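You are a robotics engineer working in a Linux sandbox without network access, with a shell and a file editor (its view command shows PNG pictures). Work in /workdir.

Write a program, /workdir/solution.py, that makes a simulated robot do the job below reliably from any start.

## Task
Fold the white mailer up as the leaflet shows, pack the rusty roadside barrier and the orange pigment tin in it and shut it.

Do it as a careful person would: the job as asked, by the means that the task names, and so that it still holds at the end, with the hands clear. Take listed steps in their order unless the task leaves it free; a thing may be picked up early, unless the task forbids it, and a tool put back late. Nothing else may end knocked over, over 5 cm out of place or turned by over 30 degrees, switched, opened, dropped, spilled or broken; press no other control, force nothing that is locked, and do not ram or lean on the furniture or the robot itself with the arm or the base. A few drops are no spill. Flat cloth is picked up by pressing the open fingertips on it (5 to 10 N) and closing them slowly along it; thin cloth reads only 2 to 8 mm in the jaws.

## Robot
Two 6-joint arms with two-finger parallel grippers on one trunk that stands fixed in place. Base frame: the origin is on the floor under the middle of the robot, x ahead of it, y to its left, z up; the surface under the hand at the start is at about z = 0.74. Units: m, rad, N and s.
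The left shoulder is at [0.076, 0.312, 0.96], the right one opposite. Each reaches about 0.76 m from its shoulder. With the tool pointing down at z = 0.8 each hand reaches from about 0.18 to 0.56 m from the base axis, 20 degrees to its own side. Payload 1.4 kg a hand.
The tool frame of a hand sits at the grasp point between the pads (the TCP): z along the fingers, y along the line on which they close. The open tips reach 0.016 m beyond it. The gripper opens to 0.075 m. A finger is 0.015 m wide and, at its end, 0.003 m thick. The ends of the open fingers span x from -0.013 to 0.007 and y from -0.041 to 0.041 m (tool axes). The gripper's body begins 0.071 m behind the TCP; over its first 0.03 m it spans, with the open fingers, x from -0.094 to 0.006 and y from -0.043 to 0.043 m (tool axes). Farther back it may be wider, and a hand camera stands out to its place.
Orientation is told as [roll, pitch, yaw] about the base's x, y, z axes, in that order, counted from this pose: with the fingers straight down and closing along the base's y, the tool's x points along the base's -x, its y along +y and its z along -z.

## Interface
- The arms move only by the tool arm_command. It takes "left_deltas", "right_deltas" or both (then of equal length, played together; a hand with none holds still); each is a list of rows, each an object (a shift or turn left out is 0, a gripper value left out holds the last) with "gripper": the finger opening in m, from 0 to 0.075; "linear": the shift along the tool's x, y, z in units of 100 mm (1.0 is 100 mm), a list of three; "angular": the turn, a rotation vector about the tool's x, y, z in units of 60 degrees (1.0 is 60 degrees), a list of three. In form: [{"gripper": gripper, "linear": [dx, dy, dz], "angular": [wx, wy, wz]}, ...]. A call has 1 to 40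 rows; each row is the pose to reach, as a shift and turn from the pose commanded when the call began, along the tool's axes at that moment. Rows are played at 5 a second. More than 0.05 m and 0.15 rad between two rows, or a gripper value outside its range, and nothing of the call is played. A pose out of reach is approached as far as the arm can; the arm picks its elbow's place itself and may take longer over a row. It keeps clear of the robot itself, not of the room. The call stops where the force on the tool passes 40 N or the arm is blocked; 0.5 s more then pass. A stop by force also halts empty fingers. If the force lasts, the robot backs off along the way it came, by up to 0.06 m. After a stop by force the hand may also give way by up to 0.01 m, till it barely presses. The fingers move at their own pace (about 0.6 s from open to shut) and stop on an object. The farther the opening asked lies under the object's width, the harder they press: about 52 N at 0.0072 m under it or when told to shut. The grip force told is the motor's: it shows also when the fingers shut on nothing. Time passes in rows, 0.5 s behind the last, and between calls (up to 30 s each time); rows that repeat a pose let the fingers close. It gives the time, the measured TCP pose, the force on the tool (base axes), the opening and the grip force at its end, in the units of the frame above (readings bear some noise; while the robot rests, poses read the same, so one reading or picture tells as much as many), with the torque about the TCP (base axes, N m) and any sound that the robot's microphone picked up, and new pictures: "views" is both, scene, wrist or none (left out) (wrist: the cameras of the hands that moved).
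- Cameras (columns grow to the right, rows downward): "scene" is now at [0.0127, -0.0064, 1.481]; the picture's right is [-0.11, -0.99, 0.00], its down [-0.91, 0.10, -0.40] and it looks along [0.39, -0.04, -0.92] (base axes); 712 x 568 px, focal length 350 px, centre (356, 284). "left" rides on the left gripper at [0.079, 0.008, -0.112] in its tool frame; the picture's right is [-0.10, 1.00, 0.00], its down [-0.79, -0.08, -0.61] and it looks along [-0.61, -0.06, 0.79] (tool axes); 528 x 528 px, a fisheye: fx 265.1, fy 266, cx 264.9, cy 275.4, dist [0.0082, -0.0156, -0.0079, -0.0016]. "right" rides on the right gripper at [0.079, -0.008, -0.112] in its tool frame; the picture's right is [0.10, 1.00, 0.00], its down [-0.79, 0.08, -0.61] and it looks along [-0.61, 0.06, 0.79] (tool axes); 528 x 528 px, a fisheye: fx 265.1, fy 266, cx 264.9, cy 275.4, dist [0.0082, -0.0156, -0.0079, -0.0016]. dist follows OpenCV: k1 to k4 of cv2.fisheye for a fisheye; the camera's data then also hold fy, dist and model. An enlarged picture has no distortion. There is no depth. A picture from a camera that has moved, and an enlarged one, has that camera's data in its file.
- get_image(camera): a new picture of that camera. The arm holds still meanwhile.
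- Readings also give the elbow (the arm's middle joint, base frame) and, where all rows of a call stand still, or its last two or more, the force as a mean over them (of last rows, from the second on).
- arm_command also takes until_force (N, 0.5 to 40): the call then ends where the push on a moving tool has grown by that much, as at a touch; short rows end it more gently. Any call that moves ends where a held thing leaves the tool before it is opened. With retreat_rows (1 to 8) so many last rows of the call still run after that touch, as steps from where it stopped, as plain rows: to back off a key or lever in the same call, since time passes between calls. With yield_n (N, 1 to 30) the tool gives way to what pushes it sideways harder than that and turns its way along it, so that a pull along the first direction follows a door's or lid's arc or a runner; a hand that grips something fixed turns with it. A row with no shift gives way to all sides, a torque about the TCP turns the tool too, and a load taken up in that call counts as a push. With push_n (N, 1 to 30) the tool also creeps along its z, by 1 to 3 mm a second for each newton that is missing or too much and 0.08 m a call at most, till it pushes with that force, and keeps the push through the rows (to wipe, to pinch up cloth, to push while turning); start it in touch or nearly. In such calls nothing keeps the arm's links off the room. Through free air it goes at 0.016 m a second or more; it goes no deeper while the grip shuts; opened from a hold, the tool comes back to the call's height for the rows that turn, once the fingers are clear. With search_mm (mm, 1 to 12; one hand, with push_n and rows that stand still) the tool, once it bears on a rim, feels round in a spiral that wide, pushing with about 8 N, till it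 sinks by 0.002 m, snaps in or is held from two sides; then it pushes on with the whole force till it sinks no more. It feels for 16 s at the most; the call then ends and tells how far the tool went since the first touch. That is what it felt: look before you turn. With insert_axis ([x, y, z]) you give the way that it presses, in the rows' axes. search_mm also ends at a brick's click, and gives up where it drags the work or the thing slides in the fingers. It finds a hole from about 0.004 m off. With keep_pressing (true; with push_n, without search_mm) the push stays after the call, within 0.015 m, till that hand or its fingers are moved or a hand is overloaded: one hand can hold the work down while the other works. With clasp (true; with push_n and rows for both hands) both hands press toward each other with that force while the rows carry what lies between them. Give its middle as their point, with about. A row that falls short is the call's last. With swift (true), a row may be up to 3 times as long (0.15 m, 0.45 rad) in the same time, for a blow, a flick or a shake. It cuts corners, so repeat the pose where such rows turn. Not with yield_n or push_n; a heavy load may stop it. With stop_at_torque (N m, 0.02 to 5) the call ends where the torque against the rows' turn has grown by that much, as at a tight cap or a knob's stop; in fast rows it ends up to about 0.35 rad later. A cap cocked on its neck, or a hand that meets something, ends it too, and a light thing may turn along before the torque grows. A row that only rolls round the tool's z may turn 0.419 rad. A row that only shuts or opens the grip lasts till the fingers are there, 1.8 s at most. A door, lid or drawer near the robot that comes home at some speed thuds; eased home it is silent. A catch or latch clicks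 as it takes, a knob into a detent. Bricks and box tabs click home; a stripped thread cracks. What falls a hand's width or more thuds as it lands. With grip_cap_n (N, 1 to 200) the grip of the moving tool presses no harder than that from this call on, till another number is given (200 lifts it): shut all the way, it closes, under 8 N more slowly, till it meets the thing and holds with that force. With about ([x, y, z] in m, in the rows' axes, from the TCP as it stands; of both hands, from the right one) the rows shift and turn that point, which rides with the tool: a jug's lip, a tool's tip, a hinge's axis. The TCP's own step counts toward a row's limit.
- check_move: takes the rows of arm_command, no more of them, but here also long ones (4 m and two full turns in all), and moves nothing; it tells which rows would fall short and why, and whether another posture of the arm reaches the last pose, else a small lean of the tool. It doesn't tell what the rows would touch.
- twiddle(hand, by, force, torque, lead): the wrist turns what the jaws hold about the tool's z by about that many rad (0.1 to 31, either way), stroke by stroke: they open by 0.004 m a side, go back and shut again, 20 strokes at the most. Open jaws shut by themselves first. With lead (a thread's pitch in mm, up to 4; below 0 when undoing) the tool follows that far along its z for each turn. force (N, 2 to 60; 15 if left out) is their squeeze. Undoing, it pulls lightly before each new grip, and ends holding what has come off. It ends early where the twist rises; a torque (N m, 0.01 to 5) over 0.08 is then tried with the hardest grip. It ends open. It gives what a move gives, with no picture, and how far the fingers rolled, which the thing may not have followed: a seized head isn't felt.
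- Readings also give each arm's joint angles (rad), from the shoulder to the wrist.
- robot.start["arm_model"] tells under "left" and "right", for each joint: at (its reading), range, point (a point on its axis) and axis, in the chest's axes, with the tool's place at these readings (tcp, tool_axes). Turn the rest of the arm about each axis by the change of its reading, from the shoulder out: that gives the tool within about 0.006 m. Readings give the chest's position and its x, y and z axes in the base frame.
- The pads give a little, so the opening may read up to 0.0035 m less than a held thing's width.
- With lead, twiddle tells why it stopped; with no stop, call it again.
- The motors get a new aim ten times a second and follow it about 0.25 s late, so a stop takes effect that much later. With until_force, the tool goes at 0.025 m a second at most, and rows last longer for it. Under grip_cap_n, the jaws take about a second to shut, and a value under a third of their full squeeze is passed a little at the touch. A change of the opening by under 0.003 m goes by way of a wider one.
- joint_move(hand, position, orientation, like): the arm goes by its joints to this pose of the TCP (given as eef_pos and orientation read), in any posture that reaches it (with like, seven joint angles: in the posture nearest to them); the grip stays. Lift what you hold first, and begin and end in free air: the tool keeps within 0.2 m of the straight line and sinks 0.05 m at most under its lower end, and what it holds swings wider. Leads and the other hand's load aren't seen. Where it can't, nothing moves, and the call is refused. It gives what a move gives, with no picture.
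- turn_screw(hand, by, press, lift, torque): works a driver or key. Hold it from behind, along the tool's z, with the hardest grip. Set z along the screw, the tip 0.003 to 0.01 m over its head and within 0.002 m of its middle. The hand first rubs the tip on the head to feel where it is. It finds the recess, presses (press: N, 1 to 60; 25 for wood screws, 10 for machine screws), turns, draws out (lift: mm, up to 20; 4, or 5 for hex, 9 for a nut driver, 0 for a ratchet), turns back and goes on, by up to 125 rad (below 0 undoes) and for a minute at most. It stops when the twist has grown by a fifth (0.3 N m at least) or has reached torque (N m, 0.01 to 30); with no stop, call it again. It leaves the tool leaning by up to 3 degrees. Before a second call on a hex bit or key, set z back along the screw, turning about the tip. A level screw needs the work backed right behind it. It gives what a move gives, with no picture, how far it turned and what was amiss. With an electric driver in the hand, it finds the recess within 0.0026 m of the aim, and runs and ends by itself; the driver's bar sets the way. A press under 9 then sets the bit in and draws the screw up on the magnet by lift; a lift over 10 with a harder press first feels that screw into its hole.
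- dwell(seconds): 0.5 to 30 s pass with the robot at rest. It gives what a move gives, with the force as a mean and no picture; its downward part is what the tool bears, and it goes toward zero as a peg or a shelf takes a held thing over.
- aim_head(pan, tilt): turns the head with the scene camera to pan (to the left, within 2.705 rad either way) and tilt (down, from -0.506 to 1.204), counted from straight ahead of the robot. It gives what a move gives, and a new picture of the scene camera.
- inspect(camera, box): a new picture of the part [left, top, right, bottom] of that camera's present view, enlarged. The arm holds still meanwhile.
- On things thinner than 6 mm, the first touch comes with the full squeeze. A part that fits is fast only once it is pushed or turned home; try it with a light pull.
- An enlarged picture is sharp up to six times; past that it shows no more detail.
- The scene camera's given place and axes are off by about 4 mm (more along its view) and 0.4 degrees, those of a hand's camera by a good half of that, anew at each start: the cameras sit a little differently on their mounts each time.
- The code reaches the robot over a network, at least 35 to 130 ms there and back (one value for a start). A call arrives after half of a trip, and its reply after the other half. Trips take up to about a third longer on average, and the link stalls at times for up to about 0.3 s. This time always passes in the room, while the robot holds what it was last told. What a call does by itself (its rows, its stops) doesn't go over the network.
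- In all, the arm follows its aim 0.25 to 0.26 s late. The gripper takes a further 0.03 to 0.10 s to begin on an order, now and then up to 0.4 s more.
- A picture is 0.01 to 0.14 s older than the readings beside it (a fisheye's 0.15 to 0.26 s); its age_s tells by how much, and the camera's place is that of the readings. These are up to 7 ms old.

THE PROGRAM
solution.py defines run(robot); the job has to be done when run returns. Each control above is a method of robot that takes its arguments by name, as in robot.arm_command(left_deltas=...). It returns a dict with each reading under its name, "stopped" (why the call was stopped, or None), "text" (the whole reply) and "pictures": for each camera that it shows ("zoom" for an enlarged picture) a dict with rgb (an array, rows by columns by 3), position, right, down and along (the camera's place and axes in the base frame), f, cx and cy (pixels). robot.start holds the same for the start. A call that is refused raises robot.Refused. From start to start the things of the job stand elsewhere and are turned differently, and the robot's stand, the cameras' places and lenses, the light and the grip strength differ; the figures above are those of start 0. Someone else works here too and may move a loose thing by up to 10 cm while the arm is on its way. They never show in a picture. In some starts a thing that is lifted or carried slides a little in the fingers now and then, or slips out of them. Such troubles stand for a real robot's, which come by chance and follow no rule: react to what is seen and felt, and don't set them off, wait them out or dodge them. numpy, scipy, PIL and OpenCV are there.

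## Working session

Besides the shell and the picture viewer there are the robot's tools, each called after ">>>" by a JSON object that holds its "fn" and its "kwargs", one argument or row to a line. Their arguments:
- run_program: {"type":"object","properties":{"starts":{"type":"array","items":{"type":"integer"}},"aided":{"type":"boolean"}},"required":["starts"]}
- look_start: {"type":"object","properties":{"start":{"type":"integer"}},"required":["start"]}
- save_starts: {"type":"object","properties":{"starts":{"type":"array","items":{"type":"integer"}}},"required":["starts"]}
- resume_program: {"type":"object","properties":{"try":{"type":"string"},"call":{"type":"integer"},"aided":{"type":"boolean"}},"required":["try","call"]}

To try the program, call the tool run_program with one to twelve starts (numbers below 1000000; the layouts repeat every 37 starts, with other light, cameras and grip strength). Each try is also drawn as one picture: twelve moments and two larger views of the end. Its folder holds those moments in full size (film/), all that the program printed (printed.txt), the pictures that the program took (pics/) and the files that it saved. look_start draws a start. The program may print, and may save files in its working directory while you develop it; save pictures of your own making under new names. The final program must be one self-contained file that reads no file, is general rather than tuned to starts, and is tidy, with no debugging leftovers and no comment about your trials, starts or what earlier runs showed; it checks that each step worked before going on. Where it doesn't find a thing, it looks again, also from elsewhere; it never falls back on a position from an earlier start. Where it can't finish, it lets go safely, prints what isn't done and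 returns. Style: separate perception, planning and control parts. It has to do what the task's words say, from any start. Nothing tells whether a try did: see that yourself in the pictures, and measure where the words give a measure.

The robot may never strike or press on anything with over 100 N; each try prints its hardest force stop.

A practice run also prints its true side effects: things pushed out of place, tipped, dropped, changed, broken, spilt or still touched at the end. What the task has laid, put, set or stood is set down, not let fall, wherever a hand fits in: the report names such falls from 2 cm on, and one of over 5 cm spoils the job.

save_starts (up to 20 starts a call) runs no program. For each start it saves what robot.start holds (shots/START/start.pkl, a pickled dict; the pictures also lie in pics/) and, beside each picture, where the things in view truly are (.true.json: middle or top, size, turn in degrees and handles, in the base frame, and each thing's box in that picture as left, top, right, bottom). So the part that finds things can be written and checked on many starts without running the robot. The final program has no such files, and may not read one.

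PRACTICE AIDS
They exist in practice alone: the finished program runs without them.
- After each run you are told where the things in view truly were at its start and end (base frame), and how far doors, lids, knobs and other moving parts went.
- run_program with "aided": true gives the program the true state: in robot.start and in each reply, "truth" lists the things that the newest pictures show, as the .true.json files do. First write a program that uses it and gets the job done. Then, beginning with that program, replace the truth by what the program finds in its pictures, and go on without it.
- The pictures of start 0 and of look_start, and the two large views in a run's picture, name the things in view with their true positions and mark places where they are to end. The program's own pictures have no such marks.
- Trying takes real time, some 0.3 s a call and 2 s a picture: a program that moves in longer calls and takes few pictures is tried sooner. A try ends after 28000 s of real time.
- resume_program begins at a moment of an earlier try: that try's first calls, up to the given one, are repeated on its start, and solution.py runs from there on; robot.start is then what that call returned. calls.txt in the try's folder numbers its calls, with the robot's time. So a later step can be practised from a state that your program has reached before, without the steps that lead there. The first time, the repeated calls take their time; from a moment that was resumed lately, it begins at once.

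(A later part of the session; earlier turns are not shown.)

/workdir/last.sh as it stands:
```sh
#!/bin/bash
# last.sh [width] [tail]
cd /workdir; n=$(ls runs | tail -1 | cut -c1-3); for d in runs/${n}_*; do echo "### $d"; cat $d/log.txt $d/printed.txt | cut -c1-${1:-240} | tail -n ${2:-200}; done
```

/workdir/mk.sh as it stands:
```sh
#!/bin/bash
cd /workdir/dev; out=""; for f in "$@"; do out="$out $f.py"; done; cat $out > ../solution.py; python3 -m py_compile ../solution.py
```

```bash
cd /workdir; ./last.sh
```

```text
### runs/021_start2
>> survey
[ 0.265  0.85  -0.485  0.42 ]  @430.0,180.0,-42.0 {'next table': ([0.6, -0.815, 0.74], 0), 'leaflet': ([0.706, -0.217, 0.875], -4), 'barrier': ([0.411, -0.359, 0.752], 166), 'tin': ([0.404, -0.215, 0.749], 0)}
== survey call 5 t=9 real=12
>> cal
12 sights [('left', array([-0.5, -0.4,  0.2, -1. , -0. ,  1.2]), array([ 1.1, -1. , -1.2])), ('right', array([-0.3,  0.2, -0.1,  0.8, -2.1,  1.5]), array([ 1.1,  1.9, -0.9]))] [ -0.836   3.329   3.949  -1.198   7.31  -16.618]
  [34] look 448/460   @429.1,177.3,-42.9 | @426,180,-42
== cal call 34 t=89 real=125
>> front
  plan L 0.5 along=13 pitch=-8 flip=0
  plan R 484.6 along=85 pitch=35 flip=1
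  [36] look 177/180 [-0.   0.  -0.7] Lfe=-2 @428.9,176.8,-43.0 | @426,180,-42
  [39] hover L tip[-9, -94, 9] err[0, 0, -1] w=75.1 F[2, 0, -1] | @426,180,-42
  [40] land L tip[-9, -95, 1] err[0, -1, 0] w=74.8 F[-3, 1, 22] | @426,181,-42
  [41] shut L tip[-9, -96, 1] err[0, -2, 0] w=65.3 F[1, 0, 22] | @425,179,-42
  [42] tip L tip[-9, -95, 6] err[0, -3, -1] w=65.1 F[2, -1, 21] | front=8 @425,179,-42
  [43] tip L tip[-9, -86, 8] err[0, 4, -5] w=39.4 F[3, 2, 18] | @424,178,-42
  [44] tip L tip[-9, -84, 12] err[0, 4, -6] w=39.2 F[-2, -1, 19] | @424,178,-42
  [45] tip L tip[-10, -82, 16] err[0, 3, -7] w=38.9 F[-3, -3, 19] | @424,178,-42
  [46] tip L tip[-10, -80, 20] err[0, 1, -8] w=38.6 F[-4, -4, 19] | @424,178,-42
  [49] look 499/517 [-0.2 -0.3 -2.3] Lfe=-2 @427.9,176.7,-42.8 | @425,179,-42
  plan L 0.5 along=15 pitch=-7 flip=1
  plan R 483.0 along=77 pitch=35 flip=1
  [51] look 178/180 [ 0.   0.  -0.9] front=2 Lfe=-3 @426.7,175.1,-43.0 | @425,179,-42
  [55] hover L tip[-8, -93, 12] err[3, 0, 2] w=74.5 F[-2, 0, 0] | @425,179,-42
  [56] land L tip[-13, -94, 1] err[-2, 0, 0] w=74.2 F[-1, 3, 23] | @425,179,-42
  [57] shut L tip[-13, -95, 1] err[-1, -1, 0] w=66.7 F[-1, 1, 23] | @424,178,-42
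  [58] tip L tip[-13, -93, 5] err[-2, -2, -1] w=66.7 F[1, -2, 22] | front=7 @424,178,-42
  [59] tip L tip[-13, -87, 10] err[-2, 3, -3] w=51.8 F[2, -1, 18] | @423,177,-42
  [60] tip L tip[-13, -83, 12] err[-2, 4, -6] w=40.2 F[-1, 0, 19] | @423,177,-42
  [61] tip L tip[-14, -81, 16] err[-2, 4, -7] w=40.0 F[-1, -1, 20] | @423,177,-42
  [62] tip L tip[-14, -78, 21] err[-1, 2, -7] w=39.7 F[-3, -4, 19] | @423,177,-42
  [65] look 502/520 [-0.1 -0.2 -2.1] Lfe=-2 @426.0,174.1,-42.7 | @423,177,-42
  plan L 0.4 along=14 pitch=-7 flip=1
  plan R 485.8 along=46 pitch=35 flip=1
  [67] look 179/181 [ 0.   0.  -0.7] Lfe=-4 @425.1,172.2,-43.0 | @423,177,-42
  [69] hover L tip[-10, -93, 9] err[0, 0, -1] w=74.8 F[2, 1, -1] | @423,177,-42
  [70] land L tip[-14, -94, 1] err[-3, 0, 0] w=74.5 F[1, 4, 22] | @423,177,-42
  [71] shut L tip[-13, -96, 1] err[-3, -3, 0] w=63.2 F[-1, 0, 23] | @422,176,-42
  [72] tip L tip[-14, -95, 5] err[-3, -3, -1] w=63.2 F[-3, -4, 22] | front=7 @422,176,-42
  [73] tip L tip[-13, -88, 8] err[-2, 2, -5] w=40.8 F[3, 2, 19] | @421,174,-42
  [74] tip L tip[-14, -85, 12] err[-3, 3, -7] w=39.7 F[-1, -1, 17] | @421,174,-42
  [75] tip L tip[-14, -85, 16] err[-3, 0, -8] w=39.4 F[-2, -2, 19] | @421,174,-42
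  [76] tip L tip[-14, -82, 20] err[-3, -1, -8] w=39.2 F[-4, -6, 20] | @421,174,-42
  [79] look 499/515 [-0.  -0.2 -1.7] Lfe=-3 @427.2,175.0,-42.7 | @424,178,-42
== front call 79 t=171 real=256
```

```bash
cd /workdir; ls; ls dev; wc -l dev/*.py parts/*.py 2>/dev/null; cat mkd.sh
```

```text
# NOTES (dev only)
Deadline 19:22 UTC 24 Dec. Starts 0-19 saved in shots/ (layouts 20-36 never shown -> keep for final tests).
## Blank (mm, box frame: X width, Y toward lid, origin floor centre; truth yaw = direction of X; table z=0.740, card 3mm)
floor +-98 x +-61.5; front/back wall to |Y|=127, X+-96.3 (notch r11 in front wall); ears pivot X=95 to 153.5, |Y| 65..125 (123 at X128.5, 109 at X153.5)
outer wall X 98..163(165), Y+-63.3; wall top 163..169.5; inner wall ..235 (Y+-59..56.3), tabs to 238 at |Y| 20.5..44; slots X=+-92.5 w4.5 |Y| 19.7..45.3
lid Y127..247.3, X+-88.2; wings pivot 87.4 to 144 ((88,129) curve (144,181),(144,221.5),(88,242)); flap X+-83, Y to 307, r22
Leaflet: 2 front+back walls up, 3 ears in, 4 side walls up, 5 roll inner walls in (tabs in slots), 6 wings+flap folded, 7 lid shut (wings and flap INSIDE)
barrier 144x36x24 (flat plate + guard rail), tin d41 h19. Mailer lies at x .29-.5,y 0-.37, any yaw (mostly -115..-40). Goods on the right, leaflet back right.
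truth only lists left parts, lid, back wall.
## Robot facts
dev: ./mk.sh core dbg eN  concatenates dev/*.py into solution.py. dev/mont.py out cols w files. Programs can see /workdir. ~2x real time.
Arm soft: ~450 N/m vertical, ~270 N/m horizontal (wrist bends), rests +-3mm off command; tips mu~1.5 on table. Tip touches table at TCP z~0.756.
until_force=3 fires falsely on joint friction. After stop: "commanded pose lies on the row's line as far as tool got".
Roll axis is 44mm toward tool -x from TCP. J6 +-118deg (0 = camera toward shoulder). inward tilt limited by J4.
Finger (tool mm): straight edge x=+7; tip x -5..7 at z=+16; 45deg slope to x=-55 at z=-40, curving to x=-95 at z=-55; base z=-68. thickness 3 at tip, 8 at 28mm, 17 at 55, 26 at 75 (outer side). body y+-45, z -71..-100; motor cyl r30 at x=-44; camera cube 25mm at (85,0,-125) on stalk. True tip was ~10mm off reading.
__pycache__
dev
last.sh
mk.sh
mkd.sh
pics
pm.sh
runs
shots
solution.py
start0
core.py
ctrl.py
dbg.py
e10.py
eyes.py
job.py
layouts.pkl
lib.py
model.py
mont.py
old
plan.py
strokes.py
survey.py
t10.py
t11.py
t12.py
t13.py
t14.py
t15.py
t9.py
top.py
util.py
vision.py
work.py
  129 dev/core.py
  120 dev/ctrl.py
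   90 dev/dbg.py
   12 dev/e10.py
  141 dev/eyes.py
   39 dev/job.py
   30 dev/lib.py
  141 dev/model.py
   12 dev/mont.py
  196 dev/plan.py
   83 dev/strokes.py
  115 dev/survey.py
   18 dev/t10.py
   28 dev/t11.py
    8 dev/t12.py
   15 dev/t13.py
   13 dev/t14.py
   22 dev/t15.py
    8 dev/t9.py
   15 dev/top.py
   20 dev/util.py
  218 dev/vision.py
   84 dev/work.py
 1557 total
./mk.sh core model vision survey plan strokes ctrl eyes work job dbg "$@"
```

```bash
cd /workdir; cat dev/core.py dev/model.py dev/plan.py
```

```text
import numpy as np
import cv2
from scipy.optimize import least_squares
from scipy.spatial.transform import Rotation

DOWN = np.diag([-1.0, 1.0, -1.0])
UP = np.array([0.0, 0.0, 1.0])
HANDS = ("left", "right")
MM = 0.001
TABLE = 0.74
OPEN = 75.0


def unit(v):
    v = np.asarray(v, float)
    return v / np.linalg.norm(v, axis=-1, keepdims=True)


def column(v):
    return np.asarray(v, float)[..., None]


def vector(*parts):
    return np.stack(np.broadcast_arrays(*parts), -1).astype(float)


def sind(degrees):
    return np.sin(np.radians(degrees))


def cosd(degrees):
    return np.cos(np.radians(degrees))


def turned(R, v):
    return np.einsum("...ij,...j->...i", R, v)


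def rot(axis, angle):
    return cv2.Rodrigues(unit(axis) * float(angle))[0]


def rotvec(R):
    return Rotation.from_matrix(R).as_rotvec()


def from_rpy(rpy):
    return Rotation.from_euler("xyz", rpy).as_matrix() @ DOWN


def to_rpy(R):
    return Rotation.from_matrix(R @ DOWN).as_euler("xyz")


def tool_frame(z, y):
    z = unit(z)
    y = unit(y - z * np.sum(y * z, -1, keepdims=True))
    return np.stack(np.broadcast_arrays(np.cross(y, z), y, z), -1)


class Kinematics:
    """One arm in closed form. Its angles are swing, shoulder, elbow, wrist pitch, wrist yaw and roll."""

    UPPER, FORE, FORE_BEND, WRIST = 0.264, np.hypot(0.245, 0.06), np.arctan2(0.06, 0.245), 0.074
    SHOULDER = np.array([0.02, 0.96])
    TCP = np.array([0.044, 0.0, 0.1663])
    LOW = np.radians([-145, -88, 2, -88, -88, -118])
    HIGH = np.radians([145, 118, 175, 88, 88, 118])
    STIFFNESS = np.array([80.0, 80.0, 80.0, 10.0, 10.0, 10.0])
    FLEX = np.array([0.0, 0.0, 0.0, 0.012, 0.012, 0.012])
    FRICTION = np.radians([0.08, 0.42, 0.33, 0.18, 0.2, 0.22])

    def __init__(self, hand):
        self.side = 1 if hand == "left" else -1
        self.base = np.array([0.06, 0.3 * self.side, 0.0])

    def from_reading(self, angles):
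        swing, shoulder, _, elbow, pitch, yaw, roll = angles
        return np.array([-self.side * swing, shoulder, elbow, pitch, self.side * (yaw - np.pi / 2), -self.side * roll])

    def forward(self, q):
        """The TCP, the tool's axes, and a point and the axis of each joint."""
        q = np.asarray(q, float)[..., None]
        swing, shoulder, elbow, pitch, yaw, roll = (q[..., i, :] for i in range(6))
        ahead = np.concatenate([np.cos(swing), np.sin(swing), 0 * swing], -1)
        across = np.cross(UP, ahead)

        def dipped(angle):
            return ahead * np.cos(angle) - UP * np.sin(angle)
        fore = shoulder + elbow - np.pi / 2
        link, back = dipped(fore + pitch), dipped(fore + pitch - np.pi / 2)
        points = [self.base + 0 * ahead, self.base + ahead * self.SHOULDER[0] + UP * self.SHOULDER[1]]
        points.append(points[-1] + self.UPPER * dipped(shoulder - np.pi / 2))
        points.append(points[-1] + self.FORE * dipped(fore - self.FORE_BEND))
        points += [points[-1] + self.WRIST * link] * 2
        z = link * np.cos(yaw) + across * np.sin(yaw)
        x = -back * np.cos(roll) - np.cross(z, back) * np.sin(roll)
        R = np.stack([x, np.cross(z, x), z], -1)
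        axes = [UP + 0 * ahead, across, across, across, back, z]
        return points[-1] + R @ self.TCP, R, np.stack(points, -2), np.stack(axes, -2)

    def inverse(self, p, R):
        """The angles for a pose, and how far (rad) they keep from the limits; below 0 it is out of reach."""
        wrist = p - R @ self.TCP - self.base
        swing = np.arctan2(wrist[..., 1], wrist[..., 0])
        ahead = np.stack([np.cos(swing), np.sin(swing), 0 * swing], -1)
        z = R[..., 2]
        yaw = np.arcsin(np.clip(np.sum(z * np.cross(UP, ahead), -1), -1, 1))
        dip = (np.arctan2(-z[..., 2], np.sum(z * ahead, -1)) + np.pi / 2) % (2 * np.pi) - np.pi / 2
        back = ahead * np.sin(dip)[..., None] + UP * np.cos(dip)[..., None]
        roll = np.arctan2(-np.sum(np.cross(z, back) * R[..., 0], -1), -np.sum(back * R[..., 0], -1))
        out = np.hypot(wrist[..., 0], wrist[..., 1]) - self.WRIST * np.cos(dip) - self.SHOULDER[0]
        rise = wrist[..., 2] + self.WRIST * np.sin(dip) - self.SHOULDER[1]
        span = np.hypot(out, rise)
        bend = np.arccos(np.clip((span ** 2 - self.UPPER ** 2 - self.FORE ** 2) / (2 * self.UPPER * self.FORE), -1, 1))
        shoulder = np.arctan2(out, rise) - np.arctan2(self.FORE * np.sin(bend), self.UPPER + self.FORE * np.cos(bend))
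        elbow = bend + self.FORE_BEND
        q = np.stack([swing, shoulder, elbow, dip - (shoulder + elbow - np.pi / 2), yaw, roll], -1)
        margin = np.minimum(q - self.LOW, self.HIGH - q).min(-1)
        return q, np.minimum(margin, (self.UPPER + self.FORE - 0.004 - span) * 6)


    def torques(self, q, point, force):
        """What a force at a point of the tool (tool axes, from the TCP) does to each joint."""
        p, R, points, axes = self.forward(q)
        return np.cross(axes, (p + turned(R, point))[..., None, :] - points) @ force

    def sag(self, q):
        return self.FLEX * self.torques(q, np.array([-0.044, 0.0, -0.096]), -8.8 * UP)

CARD = 0.003


def arc(centre, radius, start, end, count=6):
    a = np.radians(np.linspace(start, end, count))
    return list(zip(centre[0] + radius * np.cos(a), centre[1] + radius * np.sin(a)))


def mirrored(half):
    """The whole of a line that is given on its +X side."""
    return half + [(-x, y) for x, y in half[::-1]]


class Panel:
    """A stiff piece of the blank: its crease and its cut edges, in millimetres on the flat blank."""

    def __init__(self, name, parent, pivot, outward, cuts, outline=None):
        self.name, self.parent = name, parent
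        self.pivot = np.r_[pivot, 0.0] / 1000
        self.outward = np.r_[outward, 0.0]
        self.axis = np.cross(self.outward, UP)
        self.outline = np.array(outline or cuts[0], float) / 1000
        self.cuts = [np.array(c, float) / 1000 for c in cuts]
        self.corner = self.outline.min(0)
        size = np.ceil((self.outline.max(0) - self.corner) * 2000).astype(int) + 1
        self.mask = np.zeros(size[::-1], np.uint8)
        cv2.fillPoly(self.mask, [np.round((self.outline - self.corner) * 2000).astype(np.int32)], 1)

    def holds(self, xy):
        i = np.round((xy - self.corner) * 2000).astype(int)
        inside = ((i >= 0) & (i < self.mask.shape[::-1])).all(-1)
        inside[inside] = self.mask[i[inside][:, 1], i[inside][:, 0]] > 0
        return inside


def blank_panels():
    """X runs along the front wall, Y toward the lid, from the middle of the floor."""
    front_edge = mirrored([(94.8, -126.9)] + arc((0, -126.9), 10.8, 0, 75, 4))
    panels = [
        Panel("floor", None, (0, 0), (1, 0), [], mirrored([(98.3, -61.5), (98.3, 61.5)])),
        Panel("front", "floor", (0, -61.5), (0, -1), [front_edge], front_edge + [(-94.8, -61.5), (94.8, -61.5)]),
        Panel("back", "floor", (0, 61.5), (0, 1), [], mirrored([(94.8, 61.5), (94.8, 126.5)])),
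        Panel("lid", "back", (0, 126.5), (0, 1), [], mirrored([(87.5, 126.5), (87.5, 246.5)])),
        Panel("flap", "lid", (0, 246.5), (0, 1), [mirrored([(83.1, 248.5)] + arc((61.1, 285), 22, 0, 90))]),
    ]
    for side, s in (("left", -1), ("right", 1)):
        def line(points, t=1):
            return [(s * x, t * y) for x, y in points]

        def both(points):
            return line(points) + line(points[::-1], -1)
        for end, t in (("front", -1), ("back", 1)):
            ear = line([(97, 65), (149.5, 65), (153.5, 69), (153.5, 109), (128.5, 122.8), (97, 124.8)], t)
            panels.append(Panel(f"{side} {end} ear", end, (s * 94.8, t * 94.5), (s, 0), [ear],
                                line([(94.8, 65)], t) + ear + line([(94.8, 125)], t)))
        inner = both([(170.1, 59), (234.7, 56.3)])
        rim = line([(171, 59), (234.7, 56.3), (234.7, 45)])
        wing = line([(89, 129.5), (104, 134.4), (120, 146.3), (133, 162), (144, 181), (144, 221.2), (89, 241)])
        panels += [
            Panel(side + " wall", "floor", (s * 98.3, 0), (s, 0),
                  [line([(99, 63.3), (163.3, 63.3)], t) for t in (1, -1)], both([(98.3, 63.3), (163.3, 63.3)])),
            Panel(side + " top", side + " wall", (s * 163.3, 0), (s, 0), [], both([(163.3, 59), (170.1, 59)])),
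            Panel(side + " inner", side + " top", (s * 170.1, 0), (s, 0),
                  [rim, both([(234.7, 19)]), [(x, -y) for x, y in rim]], inner),
            Panel(side + " wing", "lid", (s * 87.5, 185), (s, 0), [wing],
                  line([(87.5, 129)]) + wing + line([(87.5, 242)])),
        ]
    return panels


PANELS = blank_panels()
INDEX = {p.name: i for i, p in enumerate(PANELS)}


def ancestry():
    table = np.zeros((len(PANELS), len(PANELS)), bool)
    for i, p in enumerate(PANELS[1:], 1):
        table[i] = table[INDEX[p.parent]]
        table[i, i] = True
    return table


CARRIED_BY = ancestry()


class Mailer:
    """Where the floor lies and how far each crease is folded; frames take the flat blank to each panel's place."""

    def __init__(self, origin, R, angles=None):
        self.origin, self.R = np.array(origin, float), np.array(R, float)
        self.angles = np.zeros(len(PANELS)) if angles is None else np.array(angles, float)
        self.yaw = np.degrees(np.arctan2(self.R[1, 0], self.R[0, 0]))
        self.frames = [(self.R, self.origin + self.R[:, 2] * CARD / 2)]
        for p, angle in zip(PANELS[1:], self.angles[1:]):
            R, t = self.frames[INDEX[p.parent]]
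            fold = rot(p.axis, angle)
            self.frames.append((R @ fold, t + R @ (p.pivot - fold @ p.pivot)))

    def __getitem__(self, name):
        return float(np.degrees(self.angles[INDEX[name]]))

    def folded(self, changes):
        angles = self.angles.copy()
        for name, degrees in changes.items():
            angles[INDEX[name]] = np.radians(degrees)
        return Mailer(self.origin, self.R, angles)

    def laid(self, x, y, yaw):
        return Mailer([x, y, TABLE], rot(UP, np.radians(yaw)), self.angles)

    def toward(self, other, share):
        turn = cv2.Rodrigues(rotvec(other.R @ self.R.T) * share)[0]
        return Mailer(self.origin + share * (other.origin - self.origin), turn @ self.R,
                      self.angles + share * (other.angles - self.angles))

    def at(self, x, y, z=0.0):
        """The point so many millimetres from the floor's middle, in the mailer's axes."""
        return self.origin + self.way(x, y, z) * MM

    def way(self, x, y, z=0.0):
        return vector(x, y, z) @ self.R.T

    def axes(self, name):
        """A panel's directions: along its crease, away from its crease and toward the inside."""
        panel, R = PANELS[INDEX[name]], self.frames[INDEX[name]][0]
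        return R @ panel.axis, R @ panel.outward, R[:, 2]

    def on(self, name, along, out, inside=0.0):
        """The point so many millimetres from the middle of a panel's crease, in the panel's directions."""
        R, t = self.frames[INDEX[name]]
        return t + R @ PANELS[INDEX[name]].pivot + vector(along, out, inside) @ np.array(self.axes(name)) * MM


def sprung_back(folded):
    """The angle at which a crease comes to rest after it was folded so far."""
    return max(0.0, 0.6 * (folded - 16))


def corners_of(mailer):
    return np.vstack([p.outline @ R[:, :2].T + t for p, (R, t) in zip(PANELS, mailer.frames)])


def hand_balls():
    """Balls that fill the hand, in tool axes: x, y, z, radius, and the finger (-1 or 1) that each rides on."""
    balls = []
    for depth, count in ((1.5, 2), (8, 3), (16, 3), (25, 4), (36, 4), (48, 4), (62, 5), (76, 5)):
        radius = 1.5 + depth / 8
        far = np.interp(depth, (0, 56, 71), (-5, -55, -95))
        balls += [(x, s * radius, 16 - depth, radius, s) for s in (-1, 1)
                  for x in np.linspace(7 - radius, far + 1.4 * radius, count)]
    balls += [(x, y, -86, 17, 0) for x in (-81, -57, -33, -9) for y in (-31, 0, 31)]
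    balls += [(-44, 0, z, 33, 0) for z in (-115, -140)]
    balls += [(x, 0, -95 - 0.4 * x, 10, 0) for x in (15, 32, 49, 66)] + [(85, 0, -125, 21, 0)]
    return np.array(balls) * [MM, MM, MM, MM, 1]


HAND = hand_balls()
LINKS = np.array([(4.0, 0.04), (3.5, 0.04), (3.0, 0.042), (2.75, 0.04), (2.5, 0.042), (2.25, 0.048), (2.0, 0.06),
                  (1.7, 0.045)])
RADII = np.r_[HAND[:, 3], LINKS[:, 1]]
FINGERS = np.r_[HAND[:, 4] != 0, np.zeros(len(LINKS), bool)]
SLACK = np.where(FINGERS, 0.006, 0.016)


def arm_balls(kin, q, opening):
    p, R, points, _ = kin.forward(q)
    local = HAND[:, :3] + HAND[:, 4:] * [0, opening * MM / 2, 0]
    near, share = np.floor(LINKS[:, 0]).astype(int), LINKS[:, :1] % 1
    links = points[..., near, :] * (1 - share) + points[..., near + 1, :] * share
    return np.concatenate([p[..., None, :] + local @ np.swapaxes(R, -1, -2), links], -2)


def panel_fields():
    """For each panel the distance to its outline on a millimetre grid round its middle."""
    grid = np.stack(np.meshgrid(np.arange(-160, 161), np.arange(-160, 161), indexing="ij"), -1) * MM
    middles = np.array([np.r_[(p.outline.min(0) + p.outline.max(0)) / 2, 0] for p in PANELS])
    fields = [cv2.distanceTransform((~p.holds(grid + m[:2])).astype(np.uint8), cv2.DIST_L2, 5) * MM
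              for p, m in zip(PANELS, middles)]
    return middles, np.array(fields)


MIDDLES, FIELDS = panel_fields()


def card_gaps(mailer, points):
    """The distance of each point from each panel."""
    R, t = (np.array(v) for v in zip(*mailer.frames))
    local = (points @ R - (np.einsum("pi,pij->pj", t, R) + MIDDLES)[:, None]).astype(np.float32)
    i = np.clip(local[..., :2] * 1000 + 160.5, 0, 320).astype(np.int32)
    aside = FIELDS[np.arange(len(PANELS))[:, None], i[..., 0], i[..., 1]]
    return np.hypot(aside, np.maximum(np.abs(local[..., 2]) - CARD / 2, 0))


class Block:
    """An upright box."""

    def __init__(self, centre, size, yaw=0.0):
        self.centre, self.half, self.yaw = np.array(centre, float), np.array(size, float) / 2, yaw
        self.R = rot(UP, yaw)

    def gaps(self, points):
        beyond = np.abs((points - self.centre) @ self.R) - self.half
        return np.linalg.norm(np.maximum(beyond, 0), axis=-1) + np.minimum(beyond.max(-1), 0)


TRUNK = [Block((0.045, 0, 0.66), (0.23, 0.82, 0.46)), Block((0, 0, 1.2), (0.14, 0.14, 0.7)),
         Block((0.06, 0.3, 0.93), (0.13, 0.13, 0.16)), Block((0.06, -0.3, 0.93), (0.13, 0.13, 0.16))]


class Step:
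    """A point of the tool (tip: mm, tool axes) at a place, with the push it gives there and the mailer's state."""

    def __init__(self, place, R, tip, opening, mailer, touch=(), push=(0, 0, 0), speed=0.05):
        self.R, self.tip, self.opening, self.mailer = R, np.asarray(tip, float) * MM, opening, mailer
        self.p = place - turned(R, self.tip)
        self.touch, self.push, self.speed = touch, np.asarray(push, float), speed


class Room:
    """What the hands must keep clear of."""

    def __init__(self):
        self.blocks = {}

    def gaps(self, balls, mailer, touch=(), others=None):
        """How far each ball keeps from everything, in units of its slack."""
        gap = balls[..., 2] - TABLE + np.where(FINGERS & ("table" in touch), 1.0, 0.0)
        for name, block in self.blocks.items():
            gap = np.minimum(gap, block.gaps(balls) + np.where(FINGERS & (name in touch), 1.0, 0.0))
        for block in TRUNK:
            gap[..., :-2] = np.minimum(gap[..., :-2], block.gaps(balls[..., :-2, :]))
        if mailer is not None:
            card = card_gaps(mailer, balls.reshape(-1, 3)).reshape((-1,) + balls.shape[:-1])
            card[[INDEX[name] for name in touch if name in INDEX]] += FINGERS
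            gap = np.minimum(gap, card.min(0))
        if others is not None:
            centres, radii = others
            flat = balls.reshape(-1, 3)
            apart = np.sum(flat ** 2, 1)[:, None] + np.sum(centres ** 2, 1) - 2 * flat @ centres.T
            gap = np.minimum(gap, (np.sqrt(np.maximum(apart, 0)) - radii - 0.008).min(1).reshape(gap.shape))
        return (gap - RADII) / SLACK


def steps_of(stroke):
    return [step for part in stroke.values() for step in part]


class Planner:
    def __init__(self, room):
        self.room = room
        self.kin = {hand: Kinematics(hand) for hand in HANDS}
        self.random = np.random.default_rng(0)

    def swept(self, hand, steps):
        """The balls of an arm all along its steps, as an obstacle for the other arm."""
        kin = self.kin[hand]
        keep = ~FINGERS | (np.arange(len(RADII)) % 3 == 0)
        balls = [arm_balls(kin, kin.inverse(s.p, s.R)[0], s.opening)[keep] for s in steps]
        return np.concatenate(balls), np.tile(RADII[keep], len(steps))

    def judge(self, hand, steps, cost, others, shortlist):
        """Adds what the joint limits and the gaps cost; only the most hopeful few are checked for gaps."""
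        kin, count = self.kin[hand], len(cost)
        p = np.stack([np.broadcast_to(s.p, (count, 3)) for s in steps])
        R = np.stack([np.broadcast_to(s.R, (count, 3, 3)) for s in steps])
        q, margin = kin.inverse(p, R)
        leap = np.abs(np.diff(q, axis=0)).max((0, 2)) > 1.5 if len(steps) > 1 else False
        margin = np.where(leap, -1.0, margin.min(0))
        cost = cost + 10 * np.maximum(1 - margin / 0.2, 0) ** 2 + 100 * (margin < 0.01)
        order = np.argsort(cost)[:shortlist]
        gap = np.min([self.room.gaps(arm_balls(kin, q[i, order], s.opening), s.mailer, s.touch, others)
                      for i, s in enumerate(steps)], 0)
        crowding = np.maximum(1 - gap, 0) ** 2
        return order, cost[order] + 10 * crowding.max(1) + 10 * crowding.mean(1) + 100 * (gap.min(1) < 0)

    def choose(self, hand, build, ranges, others=None, rounds=5):
        """The best values for build(**values); a range is (low, high) or (low, high, liked, how far off costs 1).

        Gives the cost and the values. From a cost of 100 on, the stroke can't be done.
        """
        low, high, liked, leeway = np.array([(*r, 0, np.inf)[:4] for r in ranges.values()], float).T
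        values = self.random.uniform(low, high, (600, len(low)))
        for i in range(rounds):
            cost = np.sum(((values - liked) / leeway) ** 2, 1)
            steps = steps_of(build(**dict(zip(ranges, values.T))))
            order, cost = self.judge(hand, steps, cost, others, 40 if i else 150)
            best = values[order[np.argsort(cost)[:5]]]
            mutants = best[self.random.integers(0, 5, 35)] + self.random.normal(size=(35, len(low))) * (
                high - low) * 0.15 * 0.6 ** i
            values = np.vstack([best, np.clip(mutants, low, high)])
        return cost.min(), dict(zip(ranges, best[0]))

    def route(self, hand, start, goal, opening, mailer, others):
        """Joint angles to pass through on a free way from start to goal, or None."""
        kin = self.kin[hand]

        def gaps(q):
            return self.room.gaps(arm_balls(kin, q, opening), mailer, (), others).min(-1)

        def free(way):
            for a, b in zip(way[:-1], way[1:]):
                q = np.linspace(a, b, int(np.abs(b - a).max() / 0.035) + 2)
                need = np.minimum(0.8, np.minimum(*(g - 0.2 + np.abs(q - end).max(1) * 10 for g, end in ends)))
                if (gaps(q) < need).any():
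                    return False
            return True
        ends = [(gaps(q), q) for q in (start, goal)]
        if free([start, goal]):
            return [goal]
        for count, scatter in ((1, 0.2), (2, 0.2), (1, 0.5), (2, 0.4), (2, 0.7)):
            share = self.random.uniform(0, 1, (300, 1, 1)) if count == 1 else np.array([[[0.05], [0.95]]])
            vias = start + share * (goal - start) + self.random.normal(size=(300, count, 6)) * scatter
            vias = np.clip(vias, kin.LOW + 0.1, kin.HIGH - 0.1)
            vias = vias[(gaps(vias) > 1.5).all(1) & (vias[..., 2] > 0.6).all(1)]
            ways = [np.vstack([start, via, goal]) for via in vias]
            ways.sort(key=lambda way: np.linalg.norm(np.diff(way, axis=0) * [2, 2, 2, 1, 1, 0.5], axis=1).sum())
            for way in ways[:50]:
                if free(way):
                    return list(way[1:])
        return None

    def lookouts(self, hand, mailer, count):
        """Postures, as unlike as may be, from which the hand's camera sees the mailer well."""
        kin, n = self.kin[hand], 6000
        p = mailer.origin + self.random.uniform((-0.2, -0.25, 0.09), (0.1, 0.25, 0.17), (n, 3))
        R = leaning(mailer, *self.random.uniform((-45, -45, -180), (45, 45, 180), (n, 3)).T)
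        q, margin = kin.inverse(p, R)
        camera, sight = p + R @ [0.08, 0, -0.11], R @ [-0.45, 0, 0.89]
        aside = np.linalg.norm(camera + sight * (TABLE - camera[:, 2:]) / sight[:, 2:] - mailer.at(0, 40), axis=1)
        q = q[np.argsort(aside + (margin < 0.15) + (sight[:, 2] > -0.5))[:min(300, np.sum(margin > 0.15) // 4)]]
        q = q[self.room.gaps(arm_balls(kin, q, OPEN), mailer).min(1) > 2.5]
        chosen = [q[0]]
        while len(chosen) < count:
            apart = np.linalg.norm((q[:, None] - chosen) * [2, 2, 2, 1.5, 1.5, 0.7], axis=2)
            chosen.append(q[apart.min(1).argmax()])
        return chosen[:1] + sorted(chosen[1:], key=lambda posture: posture[5])
```

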